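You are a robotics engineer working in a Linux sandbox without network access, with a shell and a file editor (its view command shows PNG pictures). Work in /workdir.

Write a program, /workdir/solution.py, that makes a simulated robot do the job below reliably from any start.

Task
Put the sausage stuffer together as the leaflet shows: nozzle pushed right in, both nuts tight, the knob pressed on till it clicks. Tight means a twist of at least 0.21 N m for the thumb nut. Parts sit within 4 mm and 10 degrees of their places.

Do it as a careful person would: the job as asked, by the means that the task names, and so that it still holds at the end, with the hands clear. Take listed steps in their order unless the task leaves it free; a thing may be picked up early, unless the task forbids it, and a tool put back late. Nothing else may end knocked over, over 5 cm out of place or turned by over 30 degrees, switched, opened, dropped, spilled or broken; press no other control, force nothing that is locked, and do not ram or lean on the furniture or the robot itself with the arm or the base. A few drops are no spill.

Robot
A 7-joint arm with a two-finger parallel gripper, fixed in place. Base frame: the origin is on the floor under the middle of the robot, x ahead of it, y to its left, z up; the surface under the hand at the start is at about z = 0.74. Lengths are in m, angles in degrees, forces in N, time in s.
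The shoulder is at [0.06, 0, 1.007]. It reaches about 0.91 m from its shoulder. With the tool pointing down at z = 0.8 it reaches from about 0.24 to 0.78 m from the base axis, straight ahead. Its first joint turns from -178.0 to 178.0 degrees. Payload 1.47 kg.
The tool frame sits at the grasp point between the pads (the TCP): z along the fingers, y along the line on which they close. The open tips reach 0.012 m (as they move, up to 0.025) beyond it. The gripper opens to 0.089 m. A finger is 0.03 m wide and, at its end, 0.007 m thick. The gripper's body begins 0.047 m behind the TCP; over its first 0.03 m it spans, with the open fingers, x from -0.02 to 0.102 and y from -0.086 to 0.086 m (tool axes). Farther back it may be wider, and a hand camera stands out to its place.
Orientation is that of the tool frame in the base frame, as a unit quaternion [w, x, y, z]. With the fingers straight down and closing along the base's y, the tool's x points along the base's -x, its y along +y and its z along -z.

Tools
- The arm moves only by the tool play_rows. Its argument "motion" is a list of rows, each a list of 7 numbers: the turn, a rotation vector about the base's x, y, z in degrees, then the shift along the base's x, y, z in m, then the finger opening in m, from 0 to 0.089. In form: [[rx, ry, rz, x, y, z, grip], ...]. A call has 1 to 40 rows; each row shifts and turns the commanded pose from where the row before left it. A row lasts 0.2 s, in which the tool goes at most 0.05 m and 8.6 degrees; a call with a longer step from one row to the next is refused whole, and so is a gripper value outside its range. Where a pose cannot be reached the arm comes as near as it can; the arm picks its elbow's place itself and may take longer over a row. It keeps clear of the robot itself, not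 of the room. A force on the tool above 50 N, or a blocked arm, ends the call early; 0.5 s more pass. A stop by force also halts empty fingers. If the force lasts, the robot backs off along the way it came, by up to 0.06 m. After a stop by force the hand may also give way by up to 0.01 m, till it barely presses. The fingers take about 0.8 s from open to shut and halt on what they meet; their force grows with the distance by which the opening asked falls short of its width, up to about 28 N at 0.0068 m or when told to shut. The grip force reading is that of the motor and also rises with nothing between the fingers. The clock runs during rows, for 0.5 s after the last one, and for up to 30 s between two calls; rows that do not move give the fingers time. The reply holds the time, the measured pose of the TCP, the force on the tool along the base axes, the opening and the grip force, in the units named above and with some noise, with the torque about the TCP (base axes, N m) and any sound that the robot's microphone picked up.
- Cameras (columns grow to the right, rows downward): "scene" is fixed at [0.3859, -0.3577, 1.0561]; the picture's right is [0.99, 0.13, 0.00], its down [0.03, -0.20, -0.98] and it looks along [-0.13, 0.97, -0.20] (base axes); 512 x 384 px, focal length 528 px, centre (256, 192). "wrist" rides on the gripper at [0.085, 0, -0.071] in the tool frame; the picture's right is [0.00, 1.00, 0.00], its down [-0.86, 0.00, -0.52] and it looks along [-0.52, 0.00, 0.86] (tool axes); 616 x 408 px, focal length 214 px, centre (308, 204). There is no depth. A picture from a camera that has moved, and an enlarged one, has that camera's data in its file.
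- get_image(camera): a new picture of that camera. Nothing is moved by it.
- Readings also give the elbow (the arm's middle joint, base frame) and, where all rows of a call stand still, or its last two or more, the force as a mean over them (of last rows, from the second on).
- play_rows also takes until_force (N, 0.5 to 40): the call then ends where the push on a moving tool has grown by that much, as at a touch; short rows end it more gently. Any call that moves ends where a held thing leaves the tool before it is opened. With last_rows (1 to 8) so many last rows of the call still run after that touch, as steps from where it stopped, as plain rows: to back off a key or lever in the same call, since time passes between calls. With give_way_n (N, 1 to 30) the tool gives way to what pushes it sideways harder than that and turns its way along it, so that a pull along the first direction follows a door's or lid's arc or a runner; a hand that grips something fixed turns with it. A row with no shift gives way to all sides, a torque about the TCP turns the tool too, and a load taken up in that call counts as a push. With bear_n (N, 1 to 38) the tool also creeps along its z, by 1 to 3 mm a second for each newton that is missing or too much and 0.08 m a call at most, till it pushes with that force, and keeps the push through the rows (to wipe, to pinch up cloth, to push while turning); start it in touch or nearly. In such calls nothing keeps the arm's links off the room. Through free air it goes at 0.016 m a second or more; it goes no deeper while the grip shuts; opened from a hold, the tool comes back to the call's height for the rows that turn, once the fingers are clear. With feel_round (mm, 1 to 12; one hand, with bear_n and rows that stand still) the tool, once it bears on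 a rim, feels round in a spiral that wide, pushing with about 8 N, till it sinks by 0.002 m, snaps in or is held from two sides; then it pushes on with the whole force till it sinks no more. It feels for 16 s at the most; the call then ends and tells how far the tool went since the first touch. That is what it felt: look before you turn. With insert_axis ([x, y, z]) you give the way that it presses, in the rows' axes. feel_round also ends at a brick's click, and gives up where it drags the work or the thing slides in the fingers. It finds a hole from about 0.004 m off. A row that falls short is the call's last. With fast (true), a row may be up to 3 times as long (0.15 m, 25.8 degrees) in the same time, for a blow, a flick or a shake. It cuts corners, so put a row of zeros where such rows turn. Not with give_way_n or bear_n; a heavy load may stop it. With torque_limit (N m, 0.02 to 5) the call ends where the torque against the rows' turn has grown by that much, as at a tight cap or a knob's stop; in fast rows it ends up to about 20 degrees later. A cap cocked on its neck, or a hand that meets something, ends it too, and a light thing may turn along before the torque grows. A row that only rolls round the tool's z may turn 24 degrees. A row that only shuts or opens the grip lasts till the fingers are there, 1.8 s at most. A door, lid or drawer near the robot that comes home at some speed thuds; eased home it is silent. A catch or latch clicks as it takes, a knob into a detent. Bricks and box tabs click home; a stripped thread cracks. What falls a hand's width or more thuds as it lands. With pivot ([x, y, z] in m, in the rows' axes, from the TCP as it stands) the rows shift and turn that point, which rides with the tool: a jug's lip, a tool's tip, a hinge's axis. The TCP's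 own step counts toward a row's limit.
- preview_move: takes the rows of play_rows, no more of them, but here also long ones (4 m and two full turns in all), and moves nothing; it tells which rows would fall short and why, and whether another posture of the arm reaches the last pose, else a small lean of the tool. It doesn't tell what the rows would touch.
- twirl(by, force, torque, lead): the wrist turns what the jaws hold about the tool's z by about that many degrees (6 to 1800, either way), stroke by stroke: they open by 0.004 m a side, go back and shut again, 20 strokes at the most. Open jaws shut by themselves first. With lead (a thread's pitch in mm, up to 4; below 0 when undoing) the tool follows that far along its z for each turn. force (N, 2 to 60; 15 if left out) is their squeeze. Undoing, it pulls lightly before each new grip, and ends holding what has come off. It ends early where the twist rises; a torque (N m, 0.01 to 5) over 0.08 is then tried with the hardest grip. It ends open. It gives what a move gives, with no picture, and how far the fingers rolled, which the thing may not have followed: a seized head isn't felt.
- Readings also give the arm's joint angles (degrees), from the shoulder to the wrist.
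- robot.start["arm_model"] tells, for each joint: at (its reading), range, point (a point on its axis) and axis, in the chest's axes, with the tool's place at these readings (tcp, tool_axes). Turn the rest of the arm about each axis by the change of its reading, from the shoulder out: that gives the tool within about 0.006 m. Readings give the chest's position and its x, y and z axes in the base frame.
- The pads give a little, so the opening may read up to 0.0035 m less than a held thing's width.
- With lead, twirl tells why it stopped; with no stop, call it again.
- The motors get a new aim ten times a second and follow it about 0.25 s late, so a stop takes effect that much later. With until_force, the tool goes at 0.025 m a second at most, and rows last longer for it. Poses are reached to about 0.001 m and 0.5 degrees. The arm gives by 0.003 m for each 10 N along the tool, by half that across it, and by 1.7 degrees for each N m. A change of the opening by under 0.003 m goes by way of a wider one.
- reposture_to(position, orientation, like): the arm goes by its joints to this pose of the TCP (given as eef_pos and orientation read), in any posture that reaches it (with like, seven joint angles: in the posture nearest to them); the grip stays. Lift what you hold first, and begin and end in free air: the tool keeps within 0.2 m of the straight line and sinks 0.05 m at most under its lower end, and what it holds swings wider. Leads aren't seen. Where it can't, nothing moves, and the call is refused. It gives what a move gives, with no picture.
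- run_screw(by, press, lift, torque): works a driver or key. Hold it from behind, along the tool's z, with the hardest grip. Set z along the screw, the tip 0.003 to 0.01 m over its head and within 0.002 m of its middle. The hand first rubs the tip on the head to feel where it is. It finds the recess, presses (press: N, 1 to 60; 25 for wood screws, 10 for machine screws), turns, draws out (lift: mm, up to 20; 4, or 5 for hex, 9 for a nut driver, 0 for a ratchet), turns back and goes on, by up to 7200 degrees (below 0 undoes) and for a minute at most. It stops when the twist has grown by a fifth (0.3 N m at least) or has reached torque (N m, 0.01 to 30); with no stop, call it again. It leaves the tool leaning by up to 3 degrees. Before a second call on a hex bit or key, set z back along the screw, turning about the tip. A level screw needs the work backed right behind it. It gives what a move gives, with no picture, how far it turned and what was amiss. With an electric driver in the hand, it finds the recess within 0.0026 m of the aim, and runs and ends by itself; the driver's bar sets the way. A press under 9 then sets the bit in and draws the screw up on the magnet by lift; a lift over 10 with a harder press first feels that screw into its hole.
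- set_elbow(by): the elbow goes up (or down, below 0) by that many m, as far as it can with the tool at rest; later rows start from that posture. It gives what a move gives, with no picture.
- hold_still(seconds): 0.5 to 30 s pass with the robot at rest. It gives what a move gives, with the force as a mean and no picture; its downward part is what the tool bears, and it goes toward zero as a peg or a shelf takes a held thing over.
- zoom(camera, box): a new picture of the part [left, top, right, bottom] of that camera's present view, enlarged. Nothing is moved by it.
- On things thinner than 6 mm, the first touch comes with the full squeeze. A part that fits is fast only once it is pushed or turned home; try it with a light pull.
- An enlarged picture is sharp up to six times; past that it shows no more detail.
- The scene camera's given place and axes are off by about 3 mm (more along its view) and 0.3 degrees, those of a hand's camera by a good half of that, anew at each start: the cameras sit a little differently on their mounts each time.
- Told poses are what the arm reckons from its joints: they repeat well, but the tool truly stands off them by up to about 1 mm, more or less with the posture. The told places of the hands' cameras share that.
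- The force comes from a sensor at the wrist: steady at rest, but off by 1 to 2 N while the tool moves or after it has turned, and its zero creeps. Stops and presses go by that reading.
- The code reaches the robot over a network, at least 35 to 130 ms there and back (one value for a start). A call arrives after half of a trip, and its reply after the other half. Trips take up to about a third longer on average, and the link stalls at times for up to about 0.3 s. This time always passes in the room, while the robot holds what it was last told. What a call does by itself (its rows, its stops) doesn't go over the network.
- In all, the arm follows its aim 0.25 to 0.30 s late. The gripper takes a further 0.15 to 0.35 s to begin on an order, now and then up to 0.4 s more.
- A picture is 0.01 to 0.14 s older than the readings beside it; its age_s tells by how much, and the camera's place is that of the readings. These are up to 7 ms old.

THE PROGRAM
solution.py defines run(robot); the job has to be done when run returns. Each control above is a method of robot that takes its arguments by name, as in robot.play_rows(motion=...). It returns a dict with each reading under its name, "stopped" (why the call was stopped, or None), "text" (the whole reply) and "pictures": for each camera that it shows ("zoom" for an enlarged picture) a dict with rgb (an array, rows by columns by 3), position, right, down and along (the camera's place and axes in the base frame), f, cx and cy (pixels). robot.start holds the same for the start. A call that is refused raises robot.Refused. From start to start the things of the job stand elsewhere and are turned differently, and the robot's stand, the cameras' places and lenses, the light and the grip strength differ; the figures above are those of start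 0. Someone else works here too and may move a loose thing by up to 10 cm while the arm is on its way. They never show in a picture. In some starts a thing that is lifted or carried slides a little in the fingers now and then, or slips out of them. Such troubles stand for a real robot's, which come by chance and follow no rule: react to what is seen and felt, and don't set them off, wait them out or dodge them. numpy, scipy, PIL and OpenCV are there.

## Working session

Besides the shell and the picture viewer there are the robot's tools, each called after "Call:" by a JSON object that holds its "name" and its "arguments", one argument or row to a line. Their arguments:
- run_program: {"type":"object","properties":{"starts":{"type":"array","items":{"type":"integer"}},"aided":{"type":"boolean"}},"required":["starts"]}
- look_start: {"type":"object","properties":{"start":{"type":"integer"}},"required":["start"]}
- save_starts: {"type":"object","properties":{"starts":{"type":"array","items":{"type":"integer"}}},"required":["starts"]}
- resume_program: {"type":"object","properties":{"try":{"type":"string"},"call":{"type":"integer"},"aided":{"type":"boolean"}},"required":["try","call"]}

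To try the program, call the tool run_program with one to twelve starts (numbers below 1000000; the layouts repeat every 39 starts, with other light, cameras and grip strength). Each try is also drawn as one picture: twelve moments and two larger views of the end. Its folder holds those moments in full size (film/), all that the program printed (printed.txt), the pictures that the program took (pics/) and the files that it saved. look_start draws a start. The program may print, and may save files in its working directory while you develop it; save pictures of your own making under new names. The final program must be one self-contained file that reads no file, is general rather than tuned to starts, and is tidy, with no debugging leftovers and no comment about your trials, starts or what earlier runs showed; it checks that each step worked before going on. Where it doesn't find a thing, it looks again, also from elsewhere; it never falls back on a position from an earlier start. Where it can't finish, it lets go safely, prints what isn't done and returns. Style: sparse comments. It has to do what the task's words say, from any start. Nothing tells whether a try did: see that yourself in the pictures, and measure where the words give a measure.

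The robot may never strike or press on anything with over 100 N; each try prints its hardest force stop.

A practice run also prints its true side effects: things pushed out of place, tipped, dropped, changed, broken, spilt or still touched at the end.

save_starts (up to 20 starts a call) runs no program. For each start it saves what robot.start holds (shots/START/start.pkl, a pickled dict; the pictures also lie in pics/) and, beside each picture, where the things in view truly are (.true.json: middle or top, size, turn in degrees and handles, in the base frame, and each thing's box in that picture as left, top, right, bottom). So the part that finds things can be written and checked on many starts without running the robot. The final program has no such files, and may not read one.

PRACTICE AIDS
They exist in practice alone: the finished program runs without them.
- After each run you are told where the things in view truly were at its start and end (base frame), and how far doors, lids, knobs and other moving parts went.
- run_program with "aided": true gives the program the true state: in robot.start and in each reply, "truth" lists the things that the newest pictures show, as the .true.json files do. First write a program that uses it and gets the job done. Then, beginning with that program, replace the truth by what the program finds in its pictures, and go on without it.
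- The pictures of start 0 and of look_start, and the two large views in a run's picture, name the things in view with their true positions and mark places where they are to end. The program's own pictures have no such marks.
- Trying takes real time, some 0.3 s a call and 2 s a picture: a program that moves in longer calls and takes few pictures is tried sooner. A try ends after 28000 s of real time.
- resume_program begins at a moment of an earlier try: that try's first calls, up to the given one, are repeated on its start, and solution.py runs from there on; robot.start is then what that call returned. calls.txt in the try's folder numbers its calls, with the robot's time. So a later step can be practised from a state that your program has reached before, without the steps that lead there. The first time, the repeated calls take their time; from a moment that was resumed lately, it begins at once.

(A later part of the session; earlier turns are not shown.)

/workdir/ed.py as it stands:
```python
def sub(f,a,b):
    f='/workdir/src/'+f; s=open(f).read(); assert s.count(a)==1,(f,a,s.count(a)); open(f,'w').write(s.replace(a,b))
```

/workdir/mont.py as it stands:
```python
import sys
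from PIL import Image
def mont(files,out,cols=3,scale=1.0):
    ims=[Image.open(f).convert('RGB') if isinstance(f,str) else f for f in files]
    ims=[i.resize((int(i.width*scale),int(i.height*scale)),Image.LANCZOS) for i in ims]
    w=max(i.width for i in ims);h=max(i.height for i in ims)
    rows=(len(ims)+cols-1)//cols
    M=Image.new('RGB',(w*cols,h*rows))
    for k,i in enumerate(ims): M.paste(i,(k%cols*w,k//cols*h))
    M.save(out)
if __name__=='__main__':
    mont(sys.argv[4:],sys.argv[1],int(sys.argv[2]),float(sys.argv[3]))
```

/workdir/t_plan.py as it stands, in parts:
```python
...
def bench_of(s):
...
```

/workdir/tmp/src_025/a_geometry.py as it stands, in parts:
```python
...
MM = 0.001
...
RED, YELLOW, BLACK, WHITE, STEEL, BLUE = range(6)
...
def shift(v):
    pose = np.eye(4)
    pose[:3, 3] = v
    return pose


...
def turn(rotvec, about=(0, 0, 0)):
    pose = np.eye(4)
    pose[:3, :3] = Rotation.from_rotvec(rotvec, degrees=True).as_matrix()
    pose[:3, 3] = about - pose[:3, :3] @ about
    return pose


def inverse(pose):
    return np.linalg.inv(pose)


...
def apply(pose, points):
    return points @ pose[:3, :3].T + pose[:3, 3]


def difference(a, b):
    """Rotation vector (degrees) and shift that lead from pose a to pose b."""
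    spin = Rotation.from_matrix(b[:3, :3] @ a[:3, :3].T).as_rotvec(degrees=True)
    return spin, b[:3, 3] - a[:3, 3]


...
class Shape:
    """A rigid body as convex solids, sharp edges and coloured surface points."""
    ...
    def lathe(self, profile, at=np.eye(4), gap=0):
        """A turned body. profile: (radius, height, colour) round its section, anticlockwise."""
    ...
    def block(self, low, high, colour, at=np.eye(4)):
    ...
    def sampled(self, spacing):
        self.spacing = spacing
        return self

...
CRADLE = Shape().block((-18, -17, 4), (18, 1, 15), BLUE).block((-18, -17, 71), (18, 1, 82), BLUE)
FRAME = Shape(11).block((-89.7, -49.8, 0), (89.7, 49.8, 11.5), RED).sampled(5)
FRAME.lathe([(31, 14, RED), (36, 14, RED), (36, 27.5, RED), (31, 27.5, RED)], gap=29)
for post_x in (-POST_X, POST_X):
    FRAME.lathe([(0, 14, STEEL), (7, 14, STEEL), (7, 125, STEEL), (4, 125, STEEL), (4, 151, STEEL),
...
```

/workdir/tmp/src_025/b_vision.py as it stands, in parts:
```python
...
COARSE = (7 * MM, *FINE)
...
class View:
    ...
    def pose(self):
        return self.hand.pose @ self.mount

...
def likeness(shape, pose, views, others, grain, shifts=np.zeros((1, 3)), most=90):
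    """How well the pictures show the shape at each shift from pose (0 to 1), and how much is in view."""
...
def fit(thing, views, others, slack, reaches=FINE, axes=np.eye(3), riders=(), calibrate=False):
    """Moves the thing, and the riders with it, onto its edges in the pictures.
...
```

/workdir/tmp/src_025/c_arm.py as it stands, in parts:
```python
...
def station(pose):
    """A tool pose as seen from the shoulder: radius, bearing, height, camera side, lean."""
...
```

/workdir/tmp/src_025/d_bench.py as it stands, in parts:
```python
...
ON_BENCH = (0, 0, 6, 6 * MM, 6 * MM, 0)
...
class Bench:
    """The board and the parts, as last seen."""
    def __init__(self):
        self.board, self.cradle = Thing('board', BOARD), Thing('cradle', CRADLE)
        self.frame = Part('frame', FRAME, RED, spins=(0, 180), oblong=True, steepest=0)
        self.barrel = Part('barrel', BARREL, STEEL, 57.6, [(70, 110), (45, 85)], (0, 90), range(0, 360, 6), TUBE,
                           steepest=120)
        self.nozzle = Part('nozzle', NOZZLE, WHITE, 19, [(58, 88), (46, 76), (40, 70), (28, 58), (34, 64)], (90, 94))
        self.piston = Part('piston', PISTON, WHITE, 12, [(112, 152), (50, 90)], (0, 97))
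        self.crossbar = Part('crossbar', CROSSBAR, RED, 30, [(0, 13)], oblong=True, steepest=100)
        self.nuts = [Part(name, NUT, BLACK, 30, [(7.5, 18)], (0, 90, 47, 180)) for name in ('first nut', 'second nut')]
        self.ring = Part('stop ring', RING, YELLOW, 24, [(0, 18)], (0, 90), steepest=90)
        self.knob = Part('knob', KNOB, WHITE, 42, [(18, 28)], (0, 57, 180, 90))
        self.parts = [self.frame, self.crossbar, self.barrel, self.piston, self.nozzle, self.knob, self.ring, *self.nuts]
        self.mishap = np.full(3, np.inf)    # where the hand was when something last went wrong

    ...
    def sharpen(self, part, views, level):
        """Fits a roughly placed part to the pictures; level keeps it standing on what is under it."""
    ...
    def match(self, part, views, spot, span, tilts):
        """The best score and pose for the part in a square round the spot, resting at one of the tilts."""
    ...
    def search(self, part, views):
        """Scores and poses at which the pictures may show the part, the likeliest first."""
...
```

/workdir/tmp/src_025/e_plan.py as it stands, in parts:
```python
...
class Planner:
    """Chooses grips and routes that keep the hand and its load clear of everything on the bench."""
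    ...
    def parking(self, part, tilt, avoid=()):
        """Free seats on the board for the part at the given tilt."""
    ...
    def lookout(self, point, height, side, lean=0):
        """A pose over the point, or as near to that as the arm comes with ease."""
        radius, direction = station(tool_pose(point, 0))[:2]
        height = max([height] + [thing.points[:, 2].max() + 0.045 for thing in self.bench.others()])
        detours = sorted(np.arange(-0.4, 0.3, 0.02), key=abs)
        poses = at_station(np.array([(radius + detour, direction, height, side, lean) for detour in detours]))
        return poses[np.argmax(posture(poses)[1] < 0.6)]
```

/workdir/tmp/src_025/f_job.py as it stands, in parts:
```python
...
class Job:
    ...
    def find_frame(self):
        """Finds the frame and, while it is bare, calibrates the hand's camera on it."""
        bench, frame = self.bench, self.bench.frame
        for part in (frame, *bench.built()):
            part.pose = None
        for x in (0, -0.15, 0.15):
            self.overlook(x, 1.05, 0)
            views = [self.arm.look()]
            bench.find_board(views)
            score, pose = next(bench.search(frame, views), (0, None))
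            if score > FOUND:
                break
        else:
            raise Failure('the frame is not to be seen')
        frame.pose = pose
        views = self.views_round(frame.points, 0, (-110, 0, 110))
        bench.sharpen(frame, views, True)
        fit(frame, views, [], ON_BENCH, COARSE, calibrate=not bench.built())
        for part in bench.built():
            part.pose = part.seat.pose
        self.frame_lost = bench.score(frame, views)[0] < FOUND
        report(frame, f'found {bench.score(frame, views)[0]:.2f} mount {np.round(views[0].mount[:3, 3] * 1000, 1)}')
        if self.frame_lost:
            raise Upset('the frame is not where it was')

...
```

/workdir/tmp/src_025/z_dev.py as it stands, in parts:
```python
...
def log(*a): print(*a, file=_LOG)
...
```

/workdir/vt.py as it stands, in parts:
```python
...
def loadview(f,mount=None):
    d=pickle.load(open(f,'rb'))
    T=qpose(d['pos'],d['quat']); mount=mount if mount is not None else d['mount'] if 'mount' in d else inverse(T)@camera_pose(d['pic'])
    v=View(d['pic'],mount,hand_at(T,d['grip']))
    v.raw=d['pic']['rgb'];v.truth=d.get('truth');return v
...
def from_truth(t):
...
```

```bash
cd /workdir && head -30 runs/025_start43/log.txt | cut -c1-170; cat > t_fr.py <<'EOF'
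from t_study import *
def one(run):
    fs=[f for f in sorted(glob.glob(run+'/v*.pkl'))[:8] if 'find_frame' in pickle.load(open(f,'rb'))['who'] and 'views_round' in pickle.load(open(f,'rb'))['who']][:3]
    if len(fs)<3: return run,None
    vs=[loadview(f) for f in fs]; b=Bench(); t=[t for v in vs for t in v.truth or [] if 'frame' in t['name']]
    if not t: return run,None
    p=b.frame; p.pose=from_truth(t[0]).pose
    for v in vs: v.mount=vs[0].mount
    out=[]
    for sp in (0,180):
        out.append(likeness(p.shape,p.pose@turn(Z*sp),vs,[],1.5*MM,most=600)[0][0])
    fit(p,vs,[],ON_BENCH,COARSE,calibrate=True)
    for sp in (0,180):
        out.append(likeness(p.shape,p.pose@turn(Z*sp),vs,[],1.5*MM,most=600)[0][0])
    return run,np.round(out,3),np.round([out[0]-out[1],out[2]-out[3]],3)
if __name__=='__main__':
    with mp.Pool(2) as pool:
        for r in pool.imap(one,sys.argv[1:]): print(*r)
EOF
OMP_NUM_THREADS=1 python3 t_fr.py runs/025_* runs/022_* runs/019_* runs/018_*
```

```text
STEP barrel in the frame
  #1 repose<find_board<locate t=3/2 p=[0.2432, 0.4513, 1.0798] F=[-0.3, 0.4, 0.3] g=0.0889 q=[64, 2, 4, 97, 0, 82, 0] 
  #2 go<travel<overlook t=5/4 p=[0.3002, 0.4922, 1.0503] F=[-0.3, 0.6, 0.3] g=0.0889 q=[62, 2, 4, 105, -6, 59, 23] 
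  #3 pic wrist f=214 look<find_frame<locate
  #4 go<travel<views_round t=10/10 p=[0.3469, 0.5436, 0.9753] F=[-0.7, 0.5, 0.6] g=0.0889 q=[68, 29, -8, 76, 4, 75, 108] 
  #5 pic wrist f=406 look<views_round<find_frame
  #6 go<travel<views_round t=14/14 p=[0.3471, 0.5436, 0.9752] F=[-0.6, 0.2, 0.3] g=0.0889 q=[57, 29, 7, 76, -4, 75, 2] 
  #7 pic wrist f=550 look<views_round<find_frame
  #8 go<travel<views_round t=18/18 p=[0.3465, 0.5436, 0.9753] F=[0.0, 0.1, 0.0] g=0.0889 q=[44, 31, 26, 77, -14, 75, -102] 
  #9 pic wrist f=406 look<views_round<find_frame
   @ frame found 0.72 mount [ 85.4  -0.2 -70.5] c=[346.2 544.5 830.5] tilt=0.0 yaw=135.0 ERR=[0.2 0.5 0.5] true tilt=0 yaw=-45.0
  #10 go<travel<overlook t=23/22 p=[0.4739, 0.3183, 1.0505] F=[-0.4, 0.5, -0.1] g=0.0889 q=[28, -3, 9, 111, 3, 57, -10] 
  #11 pic wrist f=323 look<locate<attempt
  #12 go<travel<overlook t=27/26 p=[0.2971, 0.4958, 1.0501] F=[-0.8, 0.5, 0.0] g=0.0889 q=[42, 3, 25, 104, -8, 60, 25] 
  #13 pic wrist f=323 look<locate<attempt
  #14 go<travel<overlook t=31/29 p=[0.121, 0.6725, 1.0502] F=[-0.2, 0.5, 0.2] g=0.0889 q=[74, 36, 25, 59, -26, 78, 51] 
  #15 pic wrist f=322 look<locate<attempt
   @ crossbar candidate 0.69 c=[567.9 262.1 760.5] tilt=0.0 yaw=169.7 ERR=[-1.1  0.1  0.5] true tilt=0 yaw=-10.0
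   @ barrel candidate 0.63 c=[275.6 678.1 809. ] tilt=0.0 yaw=-20.2 ERR=[0.6 0.1 0. ] true tilt=0 yaw=-20.0
  #16 go<travel<views_round t=63/152 p=[0.2622, 0.6316, 0.9756] F=[-0.3, 0.1, 0.2] g=0.0889 q=[64, 44, 16, 54, -11, 84, 85] 
  #17 pic wrist f=505 look<views_round<study
  #18 go<travel<views_round t=69/158 p=[0.2623, 0.6321, 0.9755] F=[-0.3, 0.0, 0.2] g=0.0889 q=[54, 48, 39, 53, -28, 87, -69] 
  #19 pic wrist f=559 look<views_round<study
   free fit 0.0 0.2
   @ barrel studied 0.58 c=[275.4 678.7 808.9] tilt=0.2 yaw=-19.8 ERR=[ 0.4  0.7 -0.1] true tilt=0 yaw=-20.0
   @ piston candidate 0.81 c=[218.5 503.4 837.5] tilt=0.0 yaw=0.0 ERR=[-0.5  0.4  0.5] true tilt=0 yaw=-100.0
   @ nozzle candidate 0.74 c=[123.  703.6 770.3] tilt=90.6 yaw=-45.5 ERR=[-1.  -0.4 -0.7] true tilt=90 yaw=-45.0
   @ knob candidate 0.79 c=[446.  240.1 771. ] tilt=0.0 yaw=0.0 ERR=[-1.   0.1  0. ] true tilt=0 yaw=28.0
   @ stop ring candidate 0.68 c=[321.5 411.4 762.9] tilt=0.0 yaw=0.0 ERR=[-0.5 -0.6 -0.1] true tilt=0 yaw=-102.0
   @ first nut candidate 0.87 c=[359.1 324.3 763. ] tilt=0.0 yaw=-0.0 ERR=[-0.9 -0.7  0. ] true tilt=0 yaw=81.0
runs/025_start41 [0.676 0.637 0.739 0.707] [0.039 0.032]
runs/025_start42 [0.713 0.703 0.734 0.72 ] [0.01  0.013]
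runs/025_start43 [0.655 0.634 0.721 0.722] [ 0.021 -0.001]
runs/025_start46 [0.651 0.619 0.738 0.717] [0.032 0.021]
runs/025_start47 [0.557 0.53  0.729 0.7  ] [0.028 0.029]
runs/025_start48 [0.528 0.513 0.751 0.722] [0.015 0.029]
runs/025_start49 [0.355 0.335 0.735 0.713] [0.02  0.023]
runs/025_start50 [0.591 0.58  0.714 0.691] [0.011 0.023]
runs/025_start51 [0.69  0.664 0.754 0.729] [0.025 0.025]
runs/025_start53 [0.625 0.613 0.722 0.715] [0.012 0.006]
runs/022_start41 [0.676 0.638 0.746 0.704] [0.038 0.042]
runs/022_start44 [0.626 0.592 0.737 0.707] [0.035 0.029]
runs/022_start45 [0.647 0.631 0.743 0.713] [0.015 0.03 ]
runs/022_start46 [0.626 0.603 0.748 0.723] [0.023 0.025]
runs/022_start47 [0.589 0.556 0.723 0.707] [0.033 0.016]
runs/022_start49 [0.343 0.33  0.727 0.726] [0.014 0.002]
runs/022_start51 [0.717 0.682 0.736 0.715] [0.035 0.021]
runs/022_start53 [0.628 0.611 0.734 0.725] [0.017 0.009]
runs/019_start11 [0.592 0.566 0.736 0.706] [0.026 0.03 ]
runs/019_start13 [0.692 0.664 0.738 0.708] [0.028 0.03 ]
runs/019_start17 [0.679 0.655 0.746 0.732] [0.024 0.014]
runs/019_start18 [0.348 0.331 0.761 0.724] [0.017 0.037]
runs/019_start21 [0.491 0.468 0.746 0.725] [0.023 0.021]
runs/019_start22 [0.485 0.463 0.716 0.721] [ 0.022 -0.006]
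runs/019_start3 [0.61  0.585 0.756 0.735] [0.025 0.021]
runs/019_start9 [0.459 0.435 0.729 0.714] [0.024 0.015]
runs/018_start0 [0.562 0.552 0.705 0.694] [0.011 0.011]
runs/018_start1 [0.659 0.639 0.732 0.718] [0.02  0.013]
runs/018_start17 [0.717 0.692 0.743 0.719] [0.026 0.025]
runs/018_start3 [0.588 0.56  0.747 0.721] [0.028 0.026]
```

```bash
cd /workdir && cat > t_fr.py <<'EOF'
from t_study import *
ARC=Shape(1.5).lathe([(31, 14, RED), (36, 14, RED), (36, 27.5, RED), (31, 27.5, RED)], gap=158)
def one(run):
    fs=[f for f in sorted(glob.glob(run+'/v*.pkl'))[:8] if 'find_frame' in pickle.load(open(f,'rb'))['who'] and 'views_round' in pickle.load(open(f,'rb'))['who']][:3]
    if len(fs)<3: return run,None
    vs=[loadview(f) for f in fs]; b=Bench(); t=[t for v in vs for t in v.truth or [] if 'frame' in t['name']]
    if not t: return run,None
    p=b.frame; p.pose=from_truth(t[0]).pose
    for v in vs: v.mount=vs[0].mount
    fit(p,vs,[],ON_BENCH,COARSE,calibrate=True)
    out=[likeness(ARC,p.pose@turn(Z*sp),vs,[],g*MM,most=600)[0][0] for g in (1.5,2.5) for sp in (0,180)]
    return run,np.round(out,2)
if __name__=='__main__':
    with mp.Pool(2) as pool:
        for r in pool.imap(one,sys.argv[1:]): print(*r)
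EOF
OMP_NUM_THREADS=1 python3 t_fr.py runs/025_* runs/022_* runs/019_* runs/018_*
```

```text
runs/025_start41 [0.76 0.02 0.49 0.06]
runs/025_start42 [0.9  0.11 0.58 0.22]
runs/025_start43 [0.79 0.02 0.46 0.08]
runs/025_start46 [0.77 0.02 0.55 0.07]
runs/025_start47 [0.75 0.03 0.49 0.07]
runs/025_start48 [0.81 0.02 0.73 0.04]
runs/025_start49 [0.82 0.01 0.59 0.05]
runs/025_start50 [0.77 0.04 0.41 0.09]
runs/025_start51 [0.89 0.01 0.66 0.06]
runs/025_start53 [0.75 0.02 0.49 0.07]
runs/022_start41 [0.76 0.01 0.5  0.05]
runs/022_start44 [0.89 0.03 0.56 0.09]
runs/022_start45 [0.8  0.02 0.5  0.08]
runs/022_start46 [0.79 0.02 0.58 0.06]
runs/022_start47 [0.72 0.02 0.46 0.07]
runs/022_start49 [0.77 0.01 0.55 0.04]
runs/022_start51 [0.86 0.01 0.63 0.06]
runs/022_start53 [0.76 0.02 0.5  0.07]
runs/019_start11 [0.81 0.03 0.56 0.07]
runs/019_start13 [0.8  0.03 0.58 0.08]
runs/019_start17 [0.84 0.02 0.6  0.06]
runs/019_start18 [0.8  0.02 0.61 0.08]
runs/019_start21 [0.9  0.01 0.48 0.07]
runs/019_start22 [0.73 0.03 0.46 0.09]
runs/019_start3 [0.8  0.03 0.59 0.08]
runs/019_start9 [0.78 0.02 0.53 0.08]
runs/018_start0 [0.75 0.02 0.52 0.06]
runs/018_start1 [0.82 0.02 0.57 0.06]
runs/018_start17 [0.8  0.02 0.59 0.05]
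runs/018_start3 [0.83 0.03 0.63 0.07]
```

```bash
cd /workdir && cat > tmp/p1.py <<'EOF'
from ed import sub
sub('a_geometry.py', '''FRAME = Shape(11).block((-89.7, -49.8, 0), (89.7, 49.8, 11.5), RED).sampled(5)
FRAME.lathe([(31, 14, RED), (36, 14, RED), (36, 27.5, RED), (31, 27.5, RED)], gap=29)
''', '''COLLAR = [(31, 14, RED), (36, 14, RED), (36, 27.5, RED), (31, 27.5, RED)]
COLLAR_BACK = Shape(1.5).lathe(COLLAR, gap=158)
FRAME = Shape(11).block((-89.7, -49.8, 0), (89.7, 49.8, 11.5), RED).sampled(5).lathe(COLLAR, gap=29)
''')
sub('d_bench.py', "RED, spins=(0, 180), oblong=True", "RED, oblong=True")
sub('f_job.py', '''        bench.sharpen(frame, views, True)
''', '''        bench.sharpen(frame, views, True)
        frame.pose = max((frame.pose, frame.pose @ turn(Z * 180)),
                         key=lambda pose: likeness(COLLAR_BACK, pose, views, [], 1.5 * MM)[0][0])
''')
EOF
python3 tmp/p1.py; python3 - <<'EOF'
import json,glob,numpy as np
for f in sorted(glob.glob('/workdir/shots/*/pics/*scene*.true.json')+glob.glob('/workdir/shots/*/pics/*wrist*.true.json'),key=lambda f:int(f.split('/')[3])):
    d=json.load(open(f)); d=d if isinstance(d,list) else d.get('things',d)
    L=[t for t in d if 'leaflet' in t['name']]; B=[t for t in d if 'board' in t['name']]
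    if L and B:
        L,B=L[0],B[0]; a=np.radians(B['yaw']); v=np.array(L['centre'])-B['centre']
        print(f.split('/')[3],np.round([v[0]*np.cos(a)+v[1]*np.sin(a),-v[0]*np.sin(a)+v[1]*np.cos(a),L['centre'][2]],3),L['size'],L['tilt'],L['yaw']-B['yaw'],L['foot_top_z'])
EOF
for s in 41 51 49 50 42; do ls runs/025_start$s/v*.pkl | tail -3 | xargs -n1 basename | tr '\n' ' '; echo; done; cat show.py
```

```text
1 [0.016 0.277 0.873] [0.42, 0.193, 0.265] 0 1.0 [0.74, 1.005]
1 [0.016 0.277 0.873] [0.42, 0.193, 0.265] 0 1.0 [0.74, 1.005]
6 [0.001 0.269 0.873] [0.42, 0.193, 0.265] 0 0.0 [0.74, 1.005]
6 [0.001 0.269 0.873] [0.42, 0.193, 0.265] 0 0.0 [0.74, 1.005]
7 [0.037 0.278 0.873] [0.42, 0.193, 0.265] 0 -2.0 [0.74, 1.005]
7 [0.037 0.278 0.873] [0.42, 0.193, 0.265] 0 -2.0 [0.74, 1.005]
8 [0.047 0.272 0.873] [0.42, 0.193, 0.265] 0 0.0 [0.74, 1.005]
8 [0.047 0.272 0.873] [0.42, 0.193, 0.265] 0 0.0 [0.74, 1.005]
9 [0.    0.27  0.873] [0.42, 0.193, 0.265] 0 0.0 [0.74, 1.005]
9 [0.    0.27  0.873] [0.42, 0.193, 0.265] 0 0.0 [0.74, 1.005]
10 [0.013 0.27  0.873] [0.42, 0.193, 0.265] 0 0.0 [0.74, 1.005]
10 [0.013 0.27  0.873] [0.42, 0.193, 0.265] 0 0.0 [0.74, 1.005]
17 [0.002 0.28  0.873] [0.42, 0.193, 0.265] 0 0.0 [0.74, 1.005]
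17 [0.002 0.28  0.873] [0.42, 0.193, 0.265] 0 0.0 [0.74, 1.005]
19 [0.054 0.272 0.873] [0.42, 0.193, 0.265] 0 0.0 [0.74, 1.005]
19 [0.054 0.272 0.873] [0.42, 0.193, 0.265] 0 0.0 [0.74, 1.005]
20 [0.004 0.273 0.873] [0.42, 0.193, 0.265] 0 1.0 [0.74, 1.005]
20 [0.004 0.273 0.873] [0.42, 0.193, 0.265] 0 1.0 [0.74, 1.005]
v339.pkl v342.pkl v344.pkl 
v331.pkl v334.pkl v338.pkl 
v242.pkl v244.pkl v246.pkl 
v260.pkl v262.pkl v264.pkl 
v320.pkl v322.pkl v324.pkl 
import sys,pickle,glob
from PIL import Image
from mont import mont
# show.py out cols scale run:num,num ...
ims=[]
for a in sys.argv[4:]:
    r,ns=a.split(':')
    for n in ns.split(','):
        f=sorted(glob.glob(f'runs/{r}/v*.pkl'))[int(n)] if n[0]=='-' else f'runs/{r}/v{int(n):03d}.pkl'
        ims.append(Image.fromarray(pickle.load(open(f,'rb'))['pic']['rgb']))
mont(ims,sys.argv[1],int(sys.argv[2]),float(sys.argv[3]))
```

```bash
cd /workdir && python3 show.py tmp/a.png 3 0.8 025_start41:-1,-2 025_start51:-1 025_start49:-2,-6 025_start42:-1 025_start50:-2,-14,-15; grep -n "DROP piston" -A90 runs/025_start50/log.txt | grep "@\|dislodge" | cut -c1-200 | head -30; grep -n "DROP piston" -A120 runs/025_start49/log.txt | grep "@\|dislodge" | cut -c1-200 | head -20; grep -c dislodge runs/025_*/log.txt
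```

```text
219-   @ piston candidate 0.49 c=[225.  334.6 760.8] tilt=98.6 yaw=-4.2 ERR=[-339.   382.6    2.8] true tilt=100 yaw=-61.0
225-   @ piston studied 0.19 c=[235.9 352.6 770.5] tilt=90.1 yaw=-179.9 ERR=[-328.1  400.6   12.5] true tilt=100 yaw=-61.0
226-   @ piston candidate 0.43 c=[230.2 403.3 770.9] tilt=94.7 yaw=-2.8 ERR=[-333.8  451.3   12.9] true tilt=100 yaw=-61.0
231-   @ piston studied 0.37 c=[240.6 421.9 756.6] tilt=99.7 yaw=177.3 ERR=[-323.4  469.9   -1.4] true tilt=100 yaw=-61.0
232-   @ piston candidate 0.41 c=[552.4 583.3 758.3] tilt=95.5 yaw=-93.3 ERR=[-1.160e+01  6.313e+02  3.000e-01] true tilt=100 yaw=-61.0
238-   @ piston studied 0.14 c=[577.9 586.  823.5] tilt=0.0 yaw=-0.0 ERR=[ 13.9 634.   65.5] true tilt=100 yaw=-61.0
239-   @ piston candidate 0.39 c=[562.1 -36.2 757.4] tilt=102.7 yaw=-4.9 ERR=[-1.9 11.8 -0.6] true tilt=100 yaw=-61.0
244-   @ piston studied 0.60 c=[564. -49. 758.] tilt=100.0 yaw=-3.9 ERR=[ 0. -1. -0.] true tilt=100 yaw=-61.0
245-  #167 grip<dislodge<choose t=482/890 p=[0.5626, -0.0365, 0.9761] F=[0.5, 0.8, 0.6] g=0.0 q=[-46, 8, 44, 108, -6, 66, 85] 
246-  #168 go<travel<dislodge t=490/898 p=[0.5652, -0.0473, 0.8424] F=[1.1, 1.4, 1.0] g=0.0 q=[-62, 31, 62, 117, -35, 52, -127] 
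247-  #169 feel<dislodge<choose t=496/905 p=[0.5652, -0.0477, 0.7893] F=[-0.1, -0.1, 0.3] g=0.0 q=[-58, 37, 56, 118, -42, 47, -122] stopped in row 29: the force on the tool changed by as much as was a
248-  #170 dislodge<choose<take t=499/911 p=[0.562, -0.0185, 0.7861] F=[1.9, -0.2, 5.1] g=0.0 q=[-55, 37, 56, 119, -42, 46, -119] 
249-  #171 nudge<dislodge<choose t=501/914 p=[0.5598, -0.018, 0.8229] F=[0.1, 0.2, 0.2] g=0.0 q=[-58, 32, 61, 119, -37, 50, -122] 
260-   @ piston candidate 0.40 c=[562.9 -42.1 759.5] tilt=92.9 yaw=-8.4 ERR=[ -1.1 -21.1   4.5] true tilt=98 yaw=-44.0
268-   @ piston studied 0.50 c=[564.4 -21.5 755.7] tilt=97.8 yaw=-7.1 ERR=[ 0.4 -0.5  0.7] true tilt=98 yaw=-44.0
269-   @ piston candidate 0.39 c=[224.8 334.1 761.1] tilt=99.3 yaw=-4.5 ERR=[-339.2  355.1    6.1] true tilt=98 yaw=-44.0
274-   @ piston studied 0.19 c=[235.9 352.1 770.9] tilt=90.2 yaw=-179.9 ERR=[-328.1  373.1   15.9] true tilt=98 yaw=-44.0
275-   @ piston candidate 0.39 c=[557.9  57.2 827.6] tilt=14.7 yaw=-91.2 ERR=[-6.1 78.2 72.6] true tilt=98 yaw=-44.0
280-   @ piston studied 0.28 c=[567.3  26.3 822.5] tilt=13.2 yaw=-179.2 ERR=[ 3.3 47.3 67.5] true tilt=98 yaw=-44.0
281-   @ piston candidate 0.39 c=[225.3 276.4 762.2] tilt=100.5 yaw=-5.4 ERR=[-338.7  297.4    7.2] true tilt=98 yaw=-44.0
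286-   @ piston studied 0.14 c=[238.2 295.9 764.3] tilt=106.3 yaw=174.7 ERR=[-325.8  316.9    9.3] true tilt=98 yaw=-44.0
287-   @ piston candidate 0.37 c=[237.8 507.5 761.2] tilt=93.3 yaw=7.7 ERR=[-326.2  528.5    6.2] true tilt=98 yaw=-44.0
294-   @ piston studied 0.35 c=[241.3 502.7 756.1] tilt=97.4 yaw=2.3 ERR=[-322.7  523.7    1.1] true tilt=98 yaw=-44.0
232-   @ piston candidate 0.43 c=[283.4 564.4 754. ] tilt=93.4 yaw=8.2 ERR=[-334.6  375.4  -60. ] true tilt=63 yaw=-67.0
238-   @ piston studied 0.36 c=[290.4 552.9 759.5] tilt=98.5 yaw=2.5 ERR=[-327.6  363.9  -54.5] true tilt=63 yaw=-67.0
239-   @ piston candidate 0.43 c=[618.1 187.2 813.9] tilt=62.9 yaw=116.4 ERR=[ 0.1 -1.8 -0.1] true tilt=63 yaw=-67.0
244-   @ piston studied 0.35 c=[619.2 187.2 811.3] tilt=64.8 yaw=114.2 ERR=[ 1.2 -1.8 -2.7] true tilt=63 yaw=-67.0
245-   @ piston candidate 0.42 c=[620.  111.9 762.3] tilt=96.7 yaw=3.2 ERR=[  2.  -77.1 -51.7] true tilt=63 yaw=-67.0
250-   @ piston studied 0.32 c=[611.   97.8 762.3] tilt=92.3 yaw=-169.3 ERR=[ -7.  -91.2 -51.7] true tilt=63 yaw=-67.0
251-   @ piston candidate 0.41 c=[277.9 454.  767.7] tilt=95.5 yaw=-2.8 ERR=[-340.1  265.   -46.3] true tilt=63 yaw=-67.0
258-   @ piston studied 0.37 c=[291.6 468.9 753.4] tilt=100.9 yaw=176.6 ERR=[-326.4  279.9  -60.6] true tilt=63 yaw=-67.0
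259-   @ piston candidate 0.41 c=[622.6 107.6 755.7] tilt=102.2 yaw=5.6 ERR=[  4.6 -81.4 -58.3] true tilt=63 yaw=-67.0
260-   @ piston candidate 0.39 c=[274.2 255.3 761.8] tilt=96.0 yaw=-3.8 ERR=[-343.8   66.3  -52.2] true tilt=63 yaw=-67.0
265-   @ piston studied 0.36 c=[290.3 276.3 762.3] tilt=102.1 yaw=176.3 ERR=[-327.7   87.3  -51.7] true tilt=63 yaw=-67.0
274-   @ piston candidate 0.36 c=[618.5 187.1 814.5] tilt=63.3 yaw=114.9 ERR=[ 0.5 -1.9  0.5] true tilt=63 yaw=-67.0
281-   @ piston studied 0.36 c=[619.6 186.9 811.7] tilt=64.7 yaw=114.2 ERR=[ 1.6 -2.1 -2.3] true tilt=63 yaw=-67.0
282-   @ piston candidate 0.31 c=[ 440.9 -297.4  770.3] tilt=98.3 yaw=-85.3 ERR=[-177.1 -486.4  -43.7] true tilt=63 yaw=-67.0
287-   @ piston studied 0.17 c=[ 433.8 -309.2  760.2] tilt=106.2 yaw=-93.8 ERR=[-184.2 -498.2  -53.8] true tilt=63 yaw=-67.0
288-   @ piston candidate 0.30 c=[283.  593.9 758.1] tilt=91.0 yaw=11.3 ERR=[-335.   404.9  -55.9] true tilt=63 yaw=-67.0
295-   @ piston studied 0.14 c=[314.4 612.7 823.5] tilt=0.0 yaw=0.0 ERR=[-303.6  423.7    9.5] true tilt=63 yaw=-67.0
296-   @ piston candidate 0.29 c=[ 605.8 -248.1  752.6] tilt=98.5 yaw=177.4 ERR=[ -12.2 -437.1  -61.4] true tilt=63 yaw=-67.0
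302-   @ piston studied 0.40 c=[ 607.4 -216.3  753.8] tilt=98.5 yaw=-4.2 ERR=[ -10.6 -405.3  -60.2] true tilt=63 yaw=-67.0
303-   @ piston candidate 0.29 c=[611.1 -14.2 761.8] tilt=94.7 yaw=-173.8 ERR=[  -6.9 -203.2  -52.2] true tilt=63 yaw=-67.0
runs/025_start41/log.txt:31
runs/025_start42/log.txt:0
runs/025_start43/log.txt:0
runs/025_start46/log.txt:0
runs/025_start47/log.txt:0
runs/025_start48/log.txt:0
runs/025_start49/log.txt:0
runs/025_start50/log.txt:5
runs/025_start51/log.txt:28
runs/025_start53/log.txt:20
```

View /workdir/tmp/a.png

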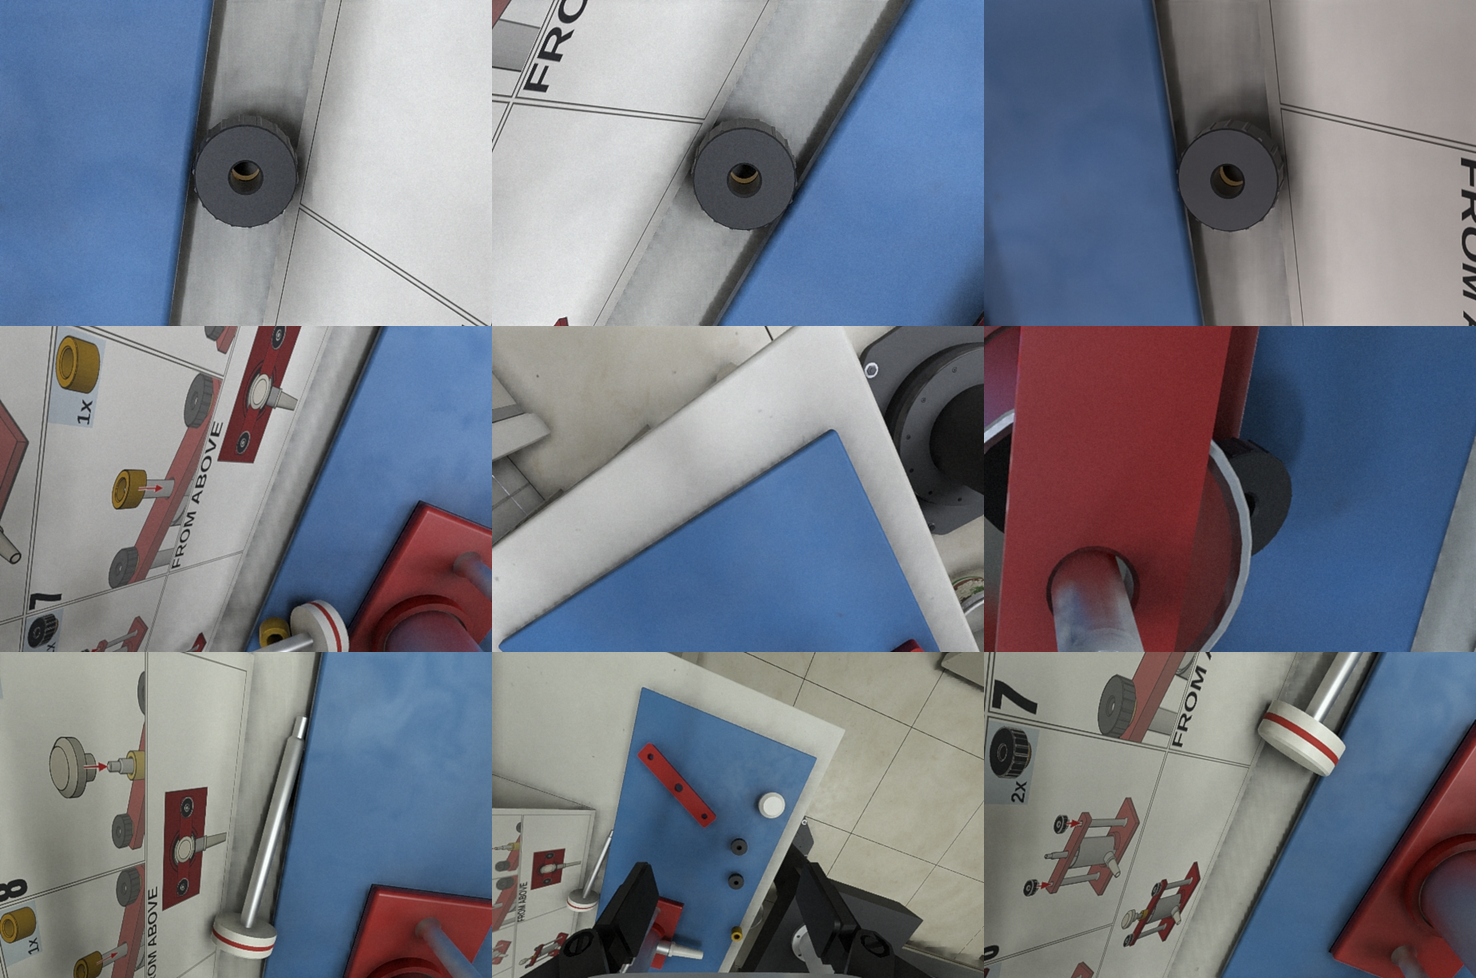

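```bash
cd /workdir && cat t_plan.py | head -30; cat > tmp/t1.py <<'EOF'
from t_plan import *
b=bench_of(3); pl=Planner(b); p=b.nuts[0]; tool=pl.lookout(b.frame.centre,1.0,0)
p.pose=shift(p.centre)@turn(Z*33)@turn(X*180)@shift(-p.middle)
plan=pl.plan(p,pl.parking(p,90),tool)
hold=inverse(plan.pick)@p.pose
print(station(plan.pick),station(plan.place),difference(plan.place,plan.seat.pose@inverse(hold)))
EOF
PYTHONPATH=. OMP_NUM_THREADS=1 python3 tmp/t1.py; grep -n "DROP first" -A75 runs/022_start51/log.txt | cut -c1-180 | sed -n 14,60p
```

```text
from vt import *
import os
log=lambda *a:None
def truths(s):
    tr={}
    for f in glob.glob(f'shots/{s}/**/*.true.json',recursive=True):
        j=json.load(open(f))
        for t in (j if isinstance(j,list) else j.get('things',j)): tr[(t['name'],tuple(t['centre']))]=t
    for f in glob.glob(f'runs/016_start{s}/v*.pkl'):
        for t in pickle.load(open(f,'rb'))['truth'] or []: tr[(t['name'],tuple(t['centre']))]=t
    out=[]
    for t in tr.values():
        if not any(o['name']==t['name'] and np.linalg.norm(np.subtract(o['centre'],t['centre']))<0.01 for o in out): out.append(t)
    return out
def bench_of(s):
    b=Bench(); tr=truths(s)
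    f=[t for t in tr if 'frame' in t['name']]
    if not f: return None
    b.frame.pose=from_truth(f[0]).pose
    b.board.pose=b.frame.pose@shift([0,-0.03,0])
    b.nozzle.pose=b.frame.pose@shift([-0.27,0,0.017])@turn(X*90); b.cradle.pose=b.nozzle.pose
    for p in b.parts[1:]:
        c=[t for t in tr if t['name'].split()[-1]==p.name.split()[-1]]
        if c and p is not b.nozzle:
            t=c[0]; tr.remove(t); p.pose=from_truth(t).pose
            if t['tilt']>5:
                a=np.radians(t['tilt']); p.pose=shift(t['centre'])@swing(Z,-b.board.pose[:3,1]*np.sin(a)+Z*np.cos(a))@shift(-p.middle)
    return b
if __name__=='__main__':
  for s in map(int,sys.argv[1:]):
276-  #187 go<travel<views_round t=438/680 p=[0.4701, -0.1189, 0.9842] F=[-0.1, 0.4, -0.2] g=0.0874 q=[-56, -11, 37, 123, 7, 66, -86] 
277-  #188 pic wrist f=1286 look<views_round<study
278-   free fit 0.03 177.2
279-   @ first nut studied 0.70 c=[ 470.8 -118.8  763. ] tilt=180.0 yaw=0.0 ERR=[-0.2  0.2  0. ] true tilt=180 yaw=-147.0
280-  #189 go<travel<take t=443/690 p=[0.4695, -0.1303, 0.8159] F=[-0.1, 0.8, -0.5] g=0.0495 q=[-58, 37, 21, 108, 32, 81, -144] 
281-  #190 pic wrist f=1227 look<refit<take
282-   @ first nut refit 0.70 moved 0.6 c=[ 471.1 -119.4  763. ] tilt=180.0 yaw=-0.0 ERR=[ 0.1 -0.4  0. ] true tilt=180 yaw=-147.0
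283-  #191 pic wrist f=214 look<check_surroundings<take
284-  #192 take<carry<bring t=445/695 p=[0.4703, -0.1307, 0.8162] F=[0.1, 1.2, -0.5] g=0.0495 q=[-58, 37, 21, 107, 32, 81, -144] 
285-  #193 feel<take<carry t=447/699 p=[0.4703, -0.1305, 0.7817] F=[-0.3, -0.6, -0.3] g=0.0495 q=[-57, 41, 20, 106, 32, 78, -146] 
286-  #194 grip<take<carry t=449/704 p=[0.4703, -0.1305, 0.782] F=[-0.5, -0.4, 0.4] g=0.03 q=[-57, 41, 20, 106, 32, 78, -146] 
287-  #195 pic wrist f=794 look<look_at_load<take
288-   @ first nut gripped, 89 edges c=[ 470.2 -119.4  763. ] tilt=179.7 yaw=0.0 ERR=[ 0.2 -0.4  0. ] true tilt=180 yaw=-146.0
289-  #196 nudge<lift<carry t=451/710 p=[0.4697, -0.1307, 0.8119] F=[0.0, 0.0, -0.4] g=0.03 q=[-58, 37, 21, 107, 32, 81, -144] 
290-  #197 pic wrist f=794 look<look_at_load<check_hold
291-   hold first nut 0.98 [ 0. -0. -0.] [0. 0. 0.]
292-   @ first nut held c=[ 469.7 -119.7  792.9] tilt=179.8 yaw=-0.0 ERR=[-0.3  0.3 -0.1] true tilt=180 yaw=-146.0
293-  #198 go<travel<insert t=459/736 p=[0.515, -0.1325, 0.7954] F=[-0.2, -1.3, -0.2] g=0.03 q=[-11, 29, 5, 109, -28, 66, -34] 
294-  #199 pic wrist f=794 look<look_at_load<check_hold
295-   hold first nut 0.84 [-0. -0.  0.] [ 0. -0.  0.]
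296-   @ first nut held c=[ 501.5 -145.9  784.3] tilt=90.0 yaw=-45.3 ERR=[-0.5  0.1  0.3] true tilt=90 yaw=135.0
297-  #200 place_exactly<insert<_insert2 t=460/741 p=[0.5147, -0.1324, 0.7906] F=[-0.2, -0.7, 0.1] g=0.03 q=[-11, 29, 5, 109, -28, 65, -34] 
298-  #201 place_exactly<insert<_insert2 t=461/743 p=[0.5162, -0.1331, 0.7895] F=[-0.2, -1.1, 0.2] g=0.03 q=[-11, 30, 5, 108, -28, 65, -34] 
299-  #202 feel<slide_in<insert t=463/748 p=[0.5165, -0.1331, 0.7831] F=[-0.6, 0.3, 0.9] g=0.03 q=[-11, 30, 5, 108, -28, 64, -33] stopped in row 7: the force on the tool changed by
300-   short first nut 3.1
301-  #203 pic wrist f=794 look<look_at_load<check_hold
302-   hold first nut 0.74 [-0. -0.  0.] [ 0. -0.  0.]
303-   @ first nut held c=[ 503.  -146.5  772. ] tilt=90.0 yaw=-45.3 ERR=[ 0.  -0.5  0. ] true tilt=90 yaw=135.0
304-  #204 grip<release<carry t=464/753 p=[0.5165, -0.1331, 0.7831] F=[-0.3, 0.1, -0.1] g=0.0495 q=[-11, 30, 5, 108, -28, 64, -33] 
305-  #205 nudge<release<carry t=466/755 p=[0.516, -0.1332, 0.8289] F=[0.4, 0.1, -0.1] g=0.0495 q=[-11, 25, 5, 108, -27, 70, -36] 
306-  #206 go<travel<views_round t=469/760 p=[0.5023, -0.1454, 0.9837] F=[-0.6, 0.4, -0.1] g=0.0495 q=[-20, -1, 2, 116, 0, 66, -80] 
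307-  #207 grip<views_round<study t=470/761 p=[0.5024, -0.1453, 0.9837] F=[-0.6, 0.3, -0.5] g=0.0874 q=[-20, -1, 2, 116, 0, 66, -80] 
308-  #208 pic wrist f=1287 look<views_round<study
309-  #209 go<travel<views_round t=476/769 p=[0.5031, -0.1457, 0.9842] F=[0.2, 0.2, -1.1] g=0.0874 q=[-20, -1, 2, 116, 0, 66, 80] 
310-  #210 pic wrist f=1230 look<views_round<study
311-   @ first nut studied 0.67 c=[ 503.1 -147.1  768.6] tilt=90.7 yaw=-45.5 ERR=[0.1 0.9 0.6] true tilt=90 yaw=135.0
312-  #211 go<travel<take t=481/780 p=[0.4935, -0.1558, 0.8302] F=[0.0, 0.8, -0.7] g=0.0495 q=[-24, 8, -5, 135, 51, 39, 66] 
313-  #212 pic wrist f=1217 look<refit<take
314-   @ first nut refit 0.92 moved 0.1 c=[ 503.1 -147.2  768.5] tilt=90.7 yaw=-45.3 ERR=[0.1 0.8 0.5] true tilt=90 yaw=135.0
315-  #213 pic wrist f=214 look<check_surroundings<take
316-  #214 take<carry<bring t=482/786 p=[0.4943, -0.1561, 0.8304] F=[0.1, 0.6, -0.6] g=0.0495 q=[-24, 9, -5, 135, 51, 39, 66] 
317-  #215 feel<take<carry t=486/790 p=[0.4944, -0.1556, 0.7849] F=[0.1, 0.1, -0.2] g=0.0495 q=[-24, 16, -3, 134, 58, 35, 58] 
318-  #216 grip<take<carry t=487/794 p=[0.4944, -0.1556, 0.785] F=[0.0, 0.2, -0.4] g=0.03 q=[-24, 16, -3, 134, 58, 35, 58] 
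319-  #217 pic wrist f=755 look<look_at_load<take
320-   @ first nut gripped, 58 edges c=[ 503.  -147.1  768.5] tilt=90.7 yaw=-45.5 ERR=[ 0.  -0.1  0.5] true tilt=90 yaw=135.0
321-  #218 nudge<lift<carry t=489/799 p=[0.4938, -0.1559, 0.8152] F=[-0.2, -0.3, -0.3] g=0.03 q=[-24, 11, -5, 135, 53, 38, 63] 
322-  #219 pic wrist f=755 look<look_at_load<check_holdTraceback (most recent call last):
  File "/workdir/tmp/t1.py", line 1, in <module>
    from t_plan import *
  File "/workdir/t_plan.py", line 1, in <module>
    from vt import *
  File "/workdir/vt.py", line 4, in <module>
    exec(compile(src,'core','exec'))
    ~~~~^^^^^^^^^^^^^^^^^^^^^^^^^^^^
  File "core", line 12, in <module>
    v=View(d['pic'],mount,hand_at(T,d['grip']))
    ^^^^^^
ModuleNotFoundError: No module named 'cv2'
```

```bash
cd /workdir && export PYTHONPATH=.:$PYTHONPATH OMP_NUM_THREADS=1; python3 tmp/t1.py
```

```text
Traceback (most recent call last):
  File "/workdir/tmp/t1.py", line 5, in <module>
    hold=inverse(plan.pick)@p.pose
                 ^^^^^^^^^
AttributeError: 'NoneType' object has no attribute 'pick'
```

```bash
cd /workdir && export PYTHONPATH=.:$PYTHONPATH OMP_NUM_THREADS=1; cat > tmp/t1.py <<'EOF'
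from t_plan import *
for s in (3,12,2):
  b=bench_of(s); pl=Planner(b); p=b.nuts[0]; tool=pl.lookout(b.frame.centre,1.0,0)
  p.pose=shift(apply(b.board.pose,np.array([0.15,0.03,0.009])))@turn(Z*33)@turn(X*180)@shift(-p.middle)
  plan=pl.plan(p,pl.parking(p,90),tool)
  if not plan: print(None); continue
  hold=inverse(plan.pick)@p.pose
  print(station(plan.pick),station(plan.place),difference(plan.place,plan.seat.pose@inverse(hold)))
EOF
python3 tmp/t1.py; diff tmp/src_021/f_job.py src/f_job.py | head -120
```

```text
[ 0.63817302 46.93181694  0.78182625 88.06818306 60.        ] [  0.57048288  49.90087419   0.78484839 115.09912581 -30.        ] (array([ 7.53422145e+01, -2.01878855e+01,  1.77064067e-14]), array([-0.0027647, -0.010318 , -0.0136501]))
[  0.42875586 -15.93618898   0.78182625  60.93618898  60.        ] [  0.45240301 -14.07229689   0.78484839  14.07229689 -30.        ] (array([-1.68000000e+02, -2.51278344e-14, -2.71198282e-16]), array([ 0.        ,  0.00227053, -0.0266026 ]))
None
22,24c22,24
<         load = self.load
<         return self.planner.route(start, goal, load.width if load else self.arm.opening, load, self.hold,
<                                   0 if load else CRUISE)
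---
>         if self.load:
>             return self.planner.route(start, goal, self.load.width, self.load, self.hold, thorough=True)
>         return self.planner.route(start, goal, self.arm.opening, lowest=CRUISE)
38c38
<         arm.follow(sum(legs, []), 0.03 if self.load else 0.045, rest=1)
---
>         arm.follow(sum(legs, []), 0.025 if self.load else 0.045, rest=1)
106,107c106,107
<             found = bench.search(frame, views)
<             if found and found[0][0] > FOUND:
---
>             score, pose = next(bench.search(frame, views), (0, None))
>             if score > FOUND:
111c111
<         frame.pose = found[0][1]
---
>         frame.pose = pose
113a114,115
>         frame.pose = max((frame.pose, frame.pose @ turn(Z * 180)),
>                          key=lambda pose: likeness(COLLAR_BACK, pose, views, [], 1.5 * MM)[0][0])
150c152,153
<         for score, pose in self.bench.search(part, views)[:4]:
---
>         studied = []
>         for score, pose in self.bench.search(part, views):
153,154c156
<             as_usual = abs(part.tilt - part.tilts[0]) < 5 and self.bench.on_board(part)
<             if as_usual and score > 0.55 and not wary or self.study(part):
---
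>             if score > 0.6 and abs(part.tilt - part.tilts[0]) < 5 and self.bench.on_board(part) and not wary:
155a158,162
>             if all(np.linalg.norm(part.centre - centre) > 0.015 for centre in studied):
>                 studied.append(part.centre)
>                 if self.study(part) or len(studied) == 5:
>                     return
>             part.pose = None
159c166
<         bench, centre = self.bench, part.centre
---
>         bench, centre = self.bench, apply(part.pose, part.bulk.bounds[0])
161c168
<         score, part.pose = bench.match(part, part.views, centre, 8 * part.grain, (*part.tilts, 68, 112))
---
>         score, part.pose = bench.match(part, part.views, centre, 10 * part.grain, (*part.tilts, *part.leanings))
169c176
<         if score < FOUND:
---
>         if score < part.enough:
238,239c245,246
<             part.pose = None
<             raise Upset(f'the {part.name} cannot be reached')
---
>             self.dislodge(part)
>             raise Upset(f'the {part.name} could not be taken where it lay')
241a249,260
>     def dislodge(self, part):
>         """Drags the part into the open under the finger tips, if it can. Afterwards it has to be found anew."""
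>         arm, drag = self.arm, self.planner.drag(part)
>         if drag:
>             start, by = drag
>             arm.grip(0)
>             self.travel(self.planner.hover(part, start, 0))
>             if arm.feel(difference(arm.aim, start)[1] - Z * 5 * MM, 4, 0.002):
>                 arm.follow([arm.aim] * 3 + [shift(by) @ arm.aim], 0.004, bear_n=TOUCH, until_force=2.5 * TOUCH)
>             arm.nudge(Z * 0.04)
>         part.pose = None
> 
489c508
<         for tries in range(6):
---
>         for tries in range(8):
494a514
>                 self.bench.mishap = self.arm.pose[:3, 3]
```

```bash
cd /workdir; for r in runs/0{14,15,16,17,18,19,21,22,25}_*; do [ -f $r/log.txt ] && python3 - $r <<'EOF'
import re,sys
r=sys.argv[1]; part=None; out=[]; grips=0; test=False
for l in open(r+'/log.txt'):
    m=re.match(r'\s+@ (.*) gripped',l)
    if m: part=m[1]; grips+=1; test=False
    if l.startswith('DROP'): test=True
    if 'left the tool' in l and not test:
        out.append((part,re.search(r'#\d+ (\S+)',l)[1].split('<')[0],eval(re.search(r' p=(\[.*?\])',l)[1])[2]))
if out: print(r[5:],grips,out)
EOF
done; ls runs | wc -l; for n in 016 017 018 019 021 022 025; do echo -n "$n: "; ls -d runs/${n}_* | sed 's/.*start//' | tr '\n' ' '; echo; done
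```

```text
017_start0 0 [(None, 'travel', 0.9638)]
018_start3 10 [('barrel', 'travel', 1.0053), ('knob', 'travel', 0.9968)]
019_start11 10 [('stop ring', 'go', 0.953)]
019_start18 13 [('second nut', 'go', 0.9511)]
019_start3 10 [('second nut', 'nudge', 0.799), ('second nut', 'go', 0.801)]
021_start46 1 [('barrel', '_insert2', 1.0276)]
022_start46 3 [('barrel', 'go', 0.8916)]
022_start47 3 [('nozzle', 'go', 0.8294)]
022_start51 13 [('nozzle', 'go', 0.8265)]
025_start47 13 [('nozzle', 'go', 0.8444)]
025_start48 19 [('crossbar', 'go', 0.8747), ('stop ring', 'go', 0.9483), ('knob', '_insert2', 0.8107)]
025_start50 5 [('barrel', 'go', 0.8803)]
025_start51 9 [('first nut', 'go', 0.9549)]
68
016: 0 1 11 17 18 19 22 3 
017: 0 11 19 22 
018: 0 1 17 3 
019: 11 13 17 18 21 22 3 9 
021: 41 44 45 46 47 49 51 53 
022: 41 44 45 46 47 49 51 53 
025: 41 42 43 46 47 48 49 50 51 53 
```

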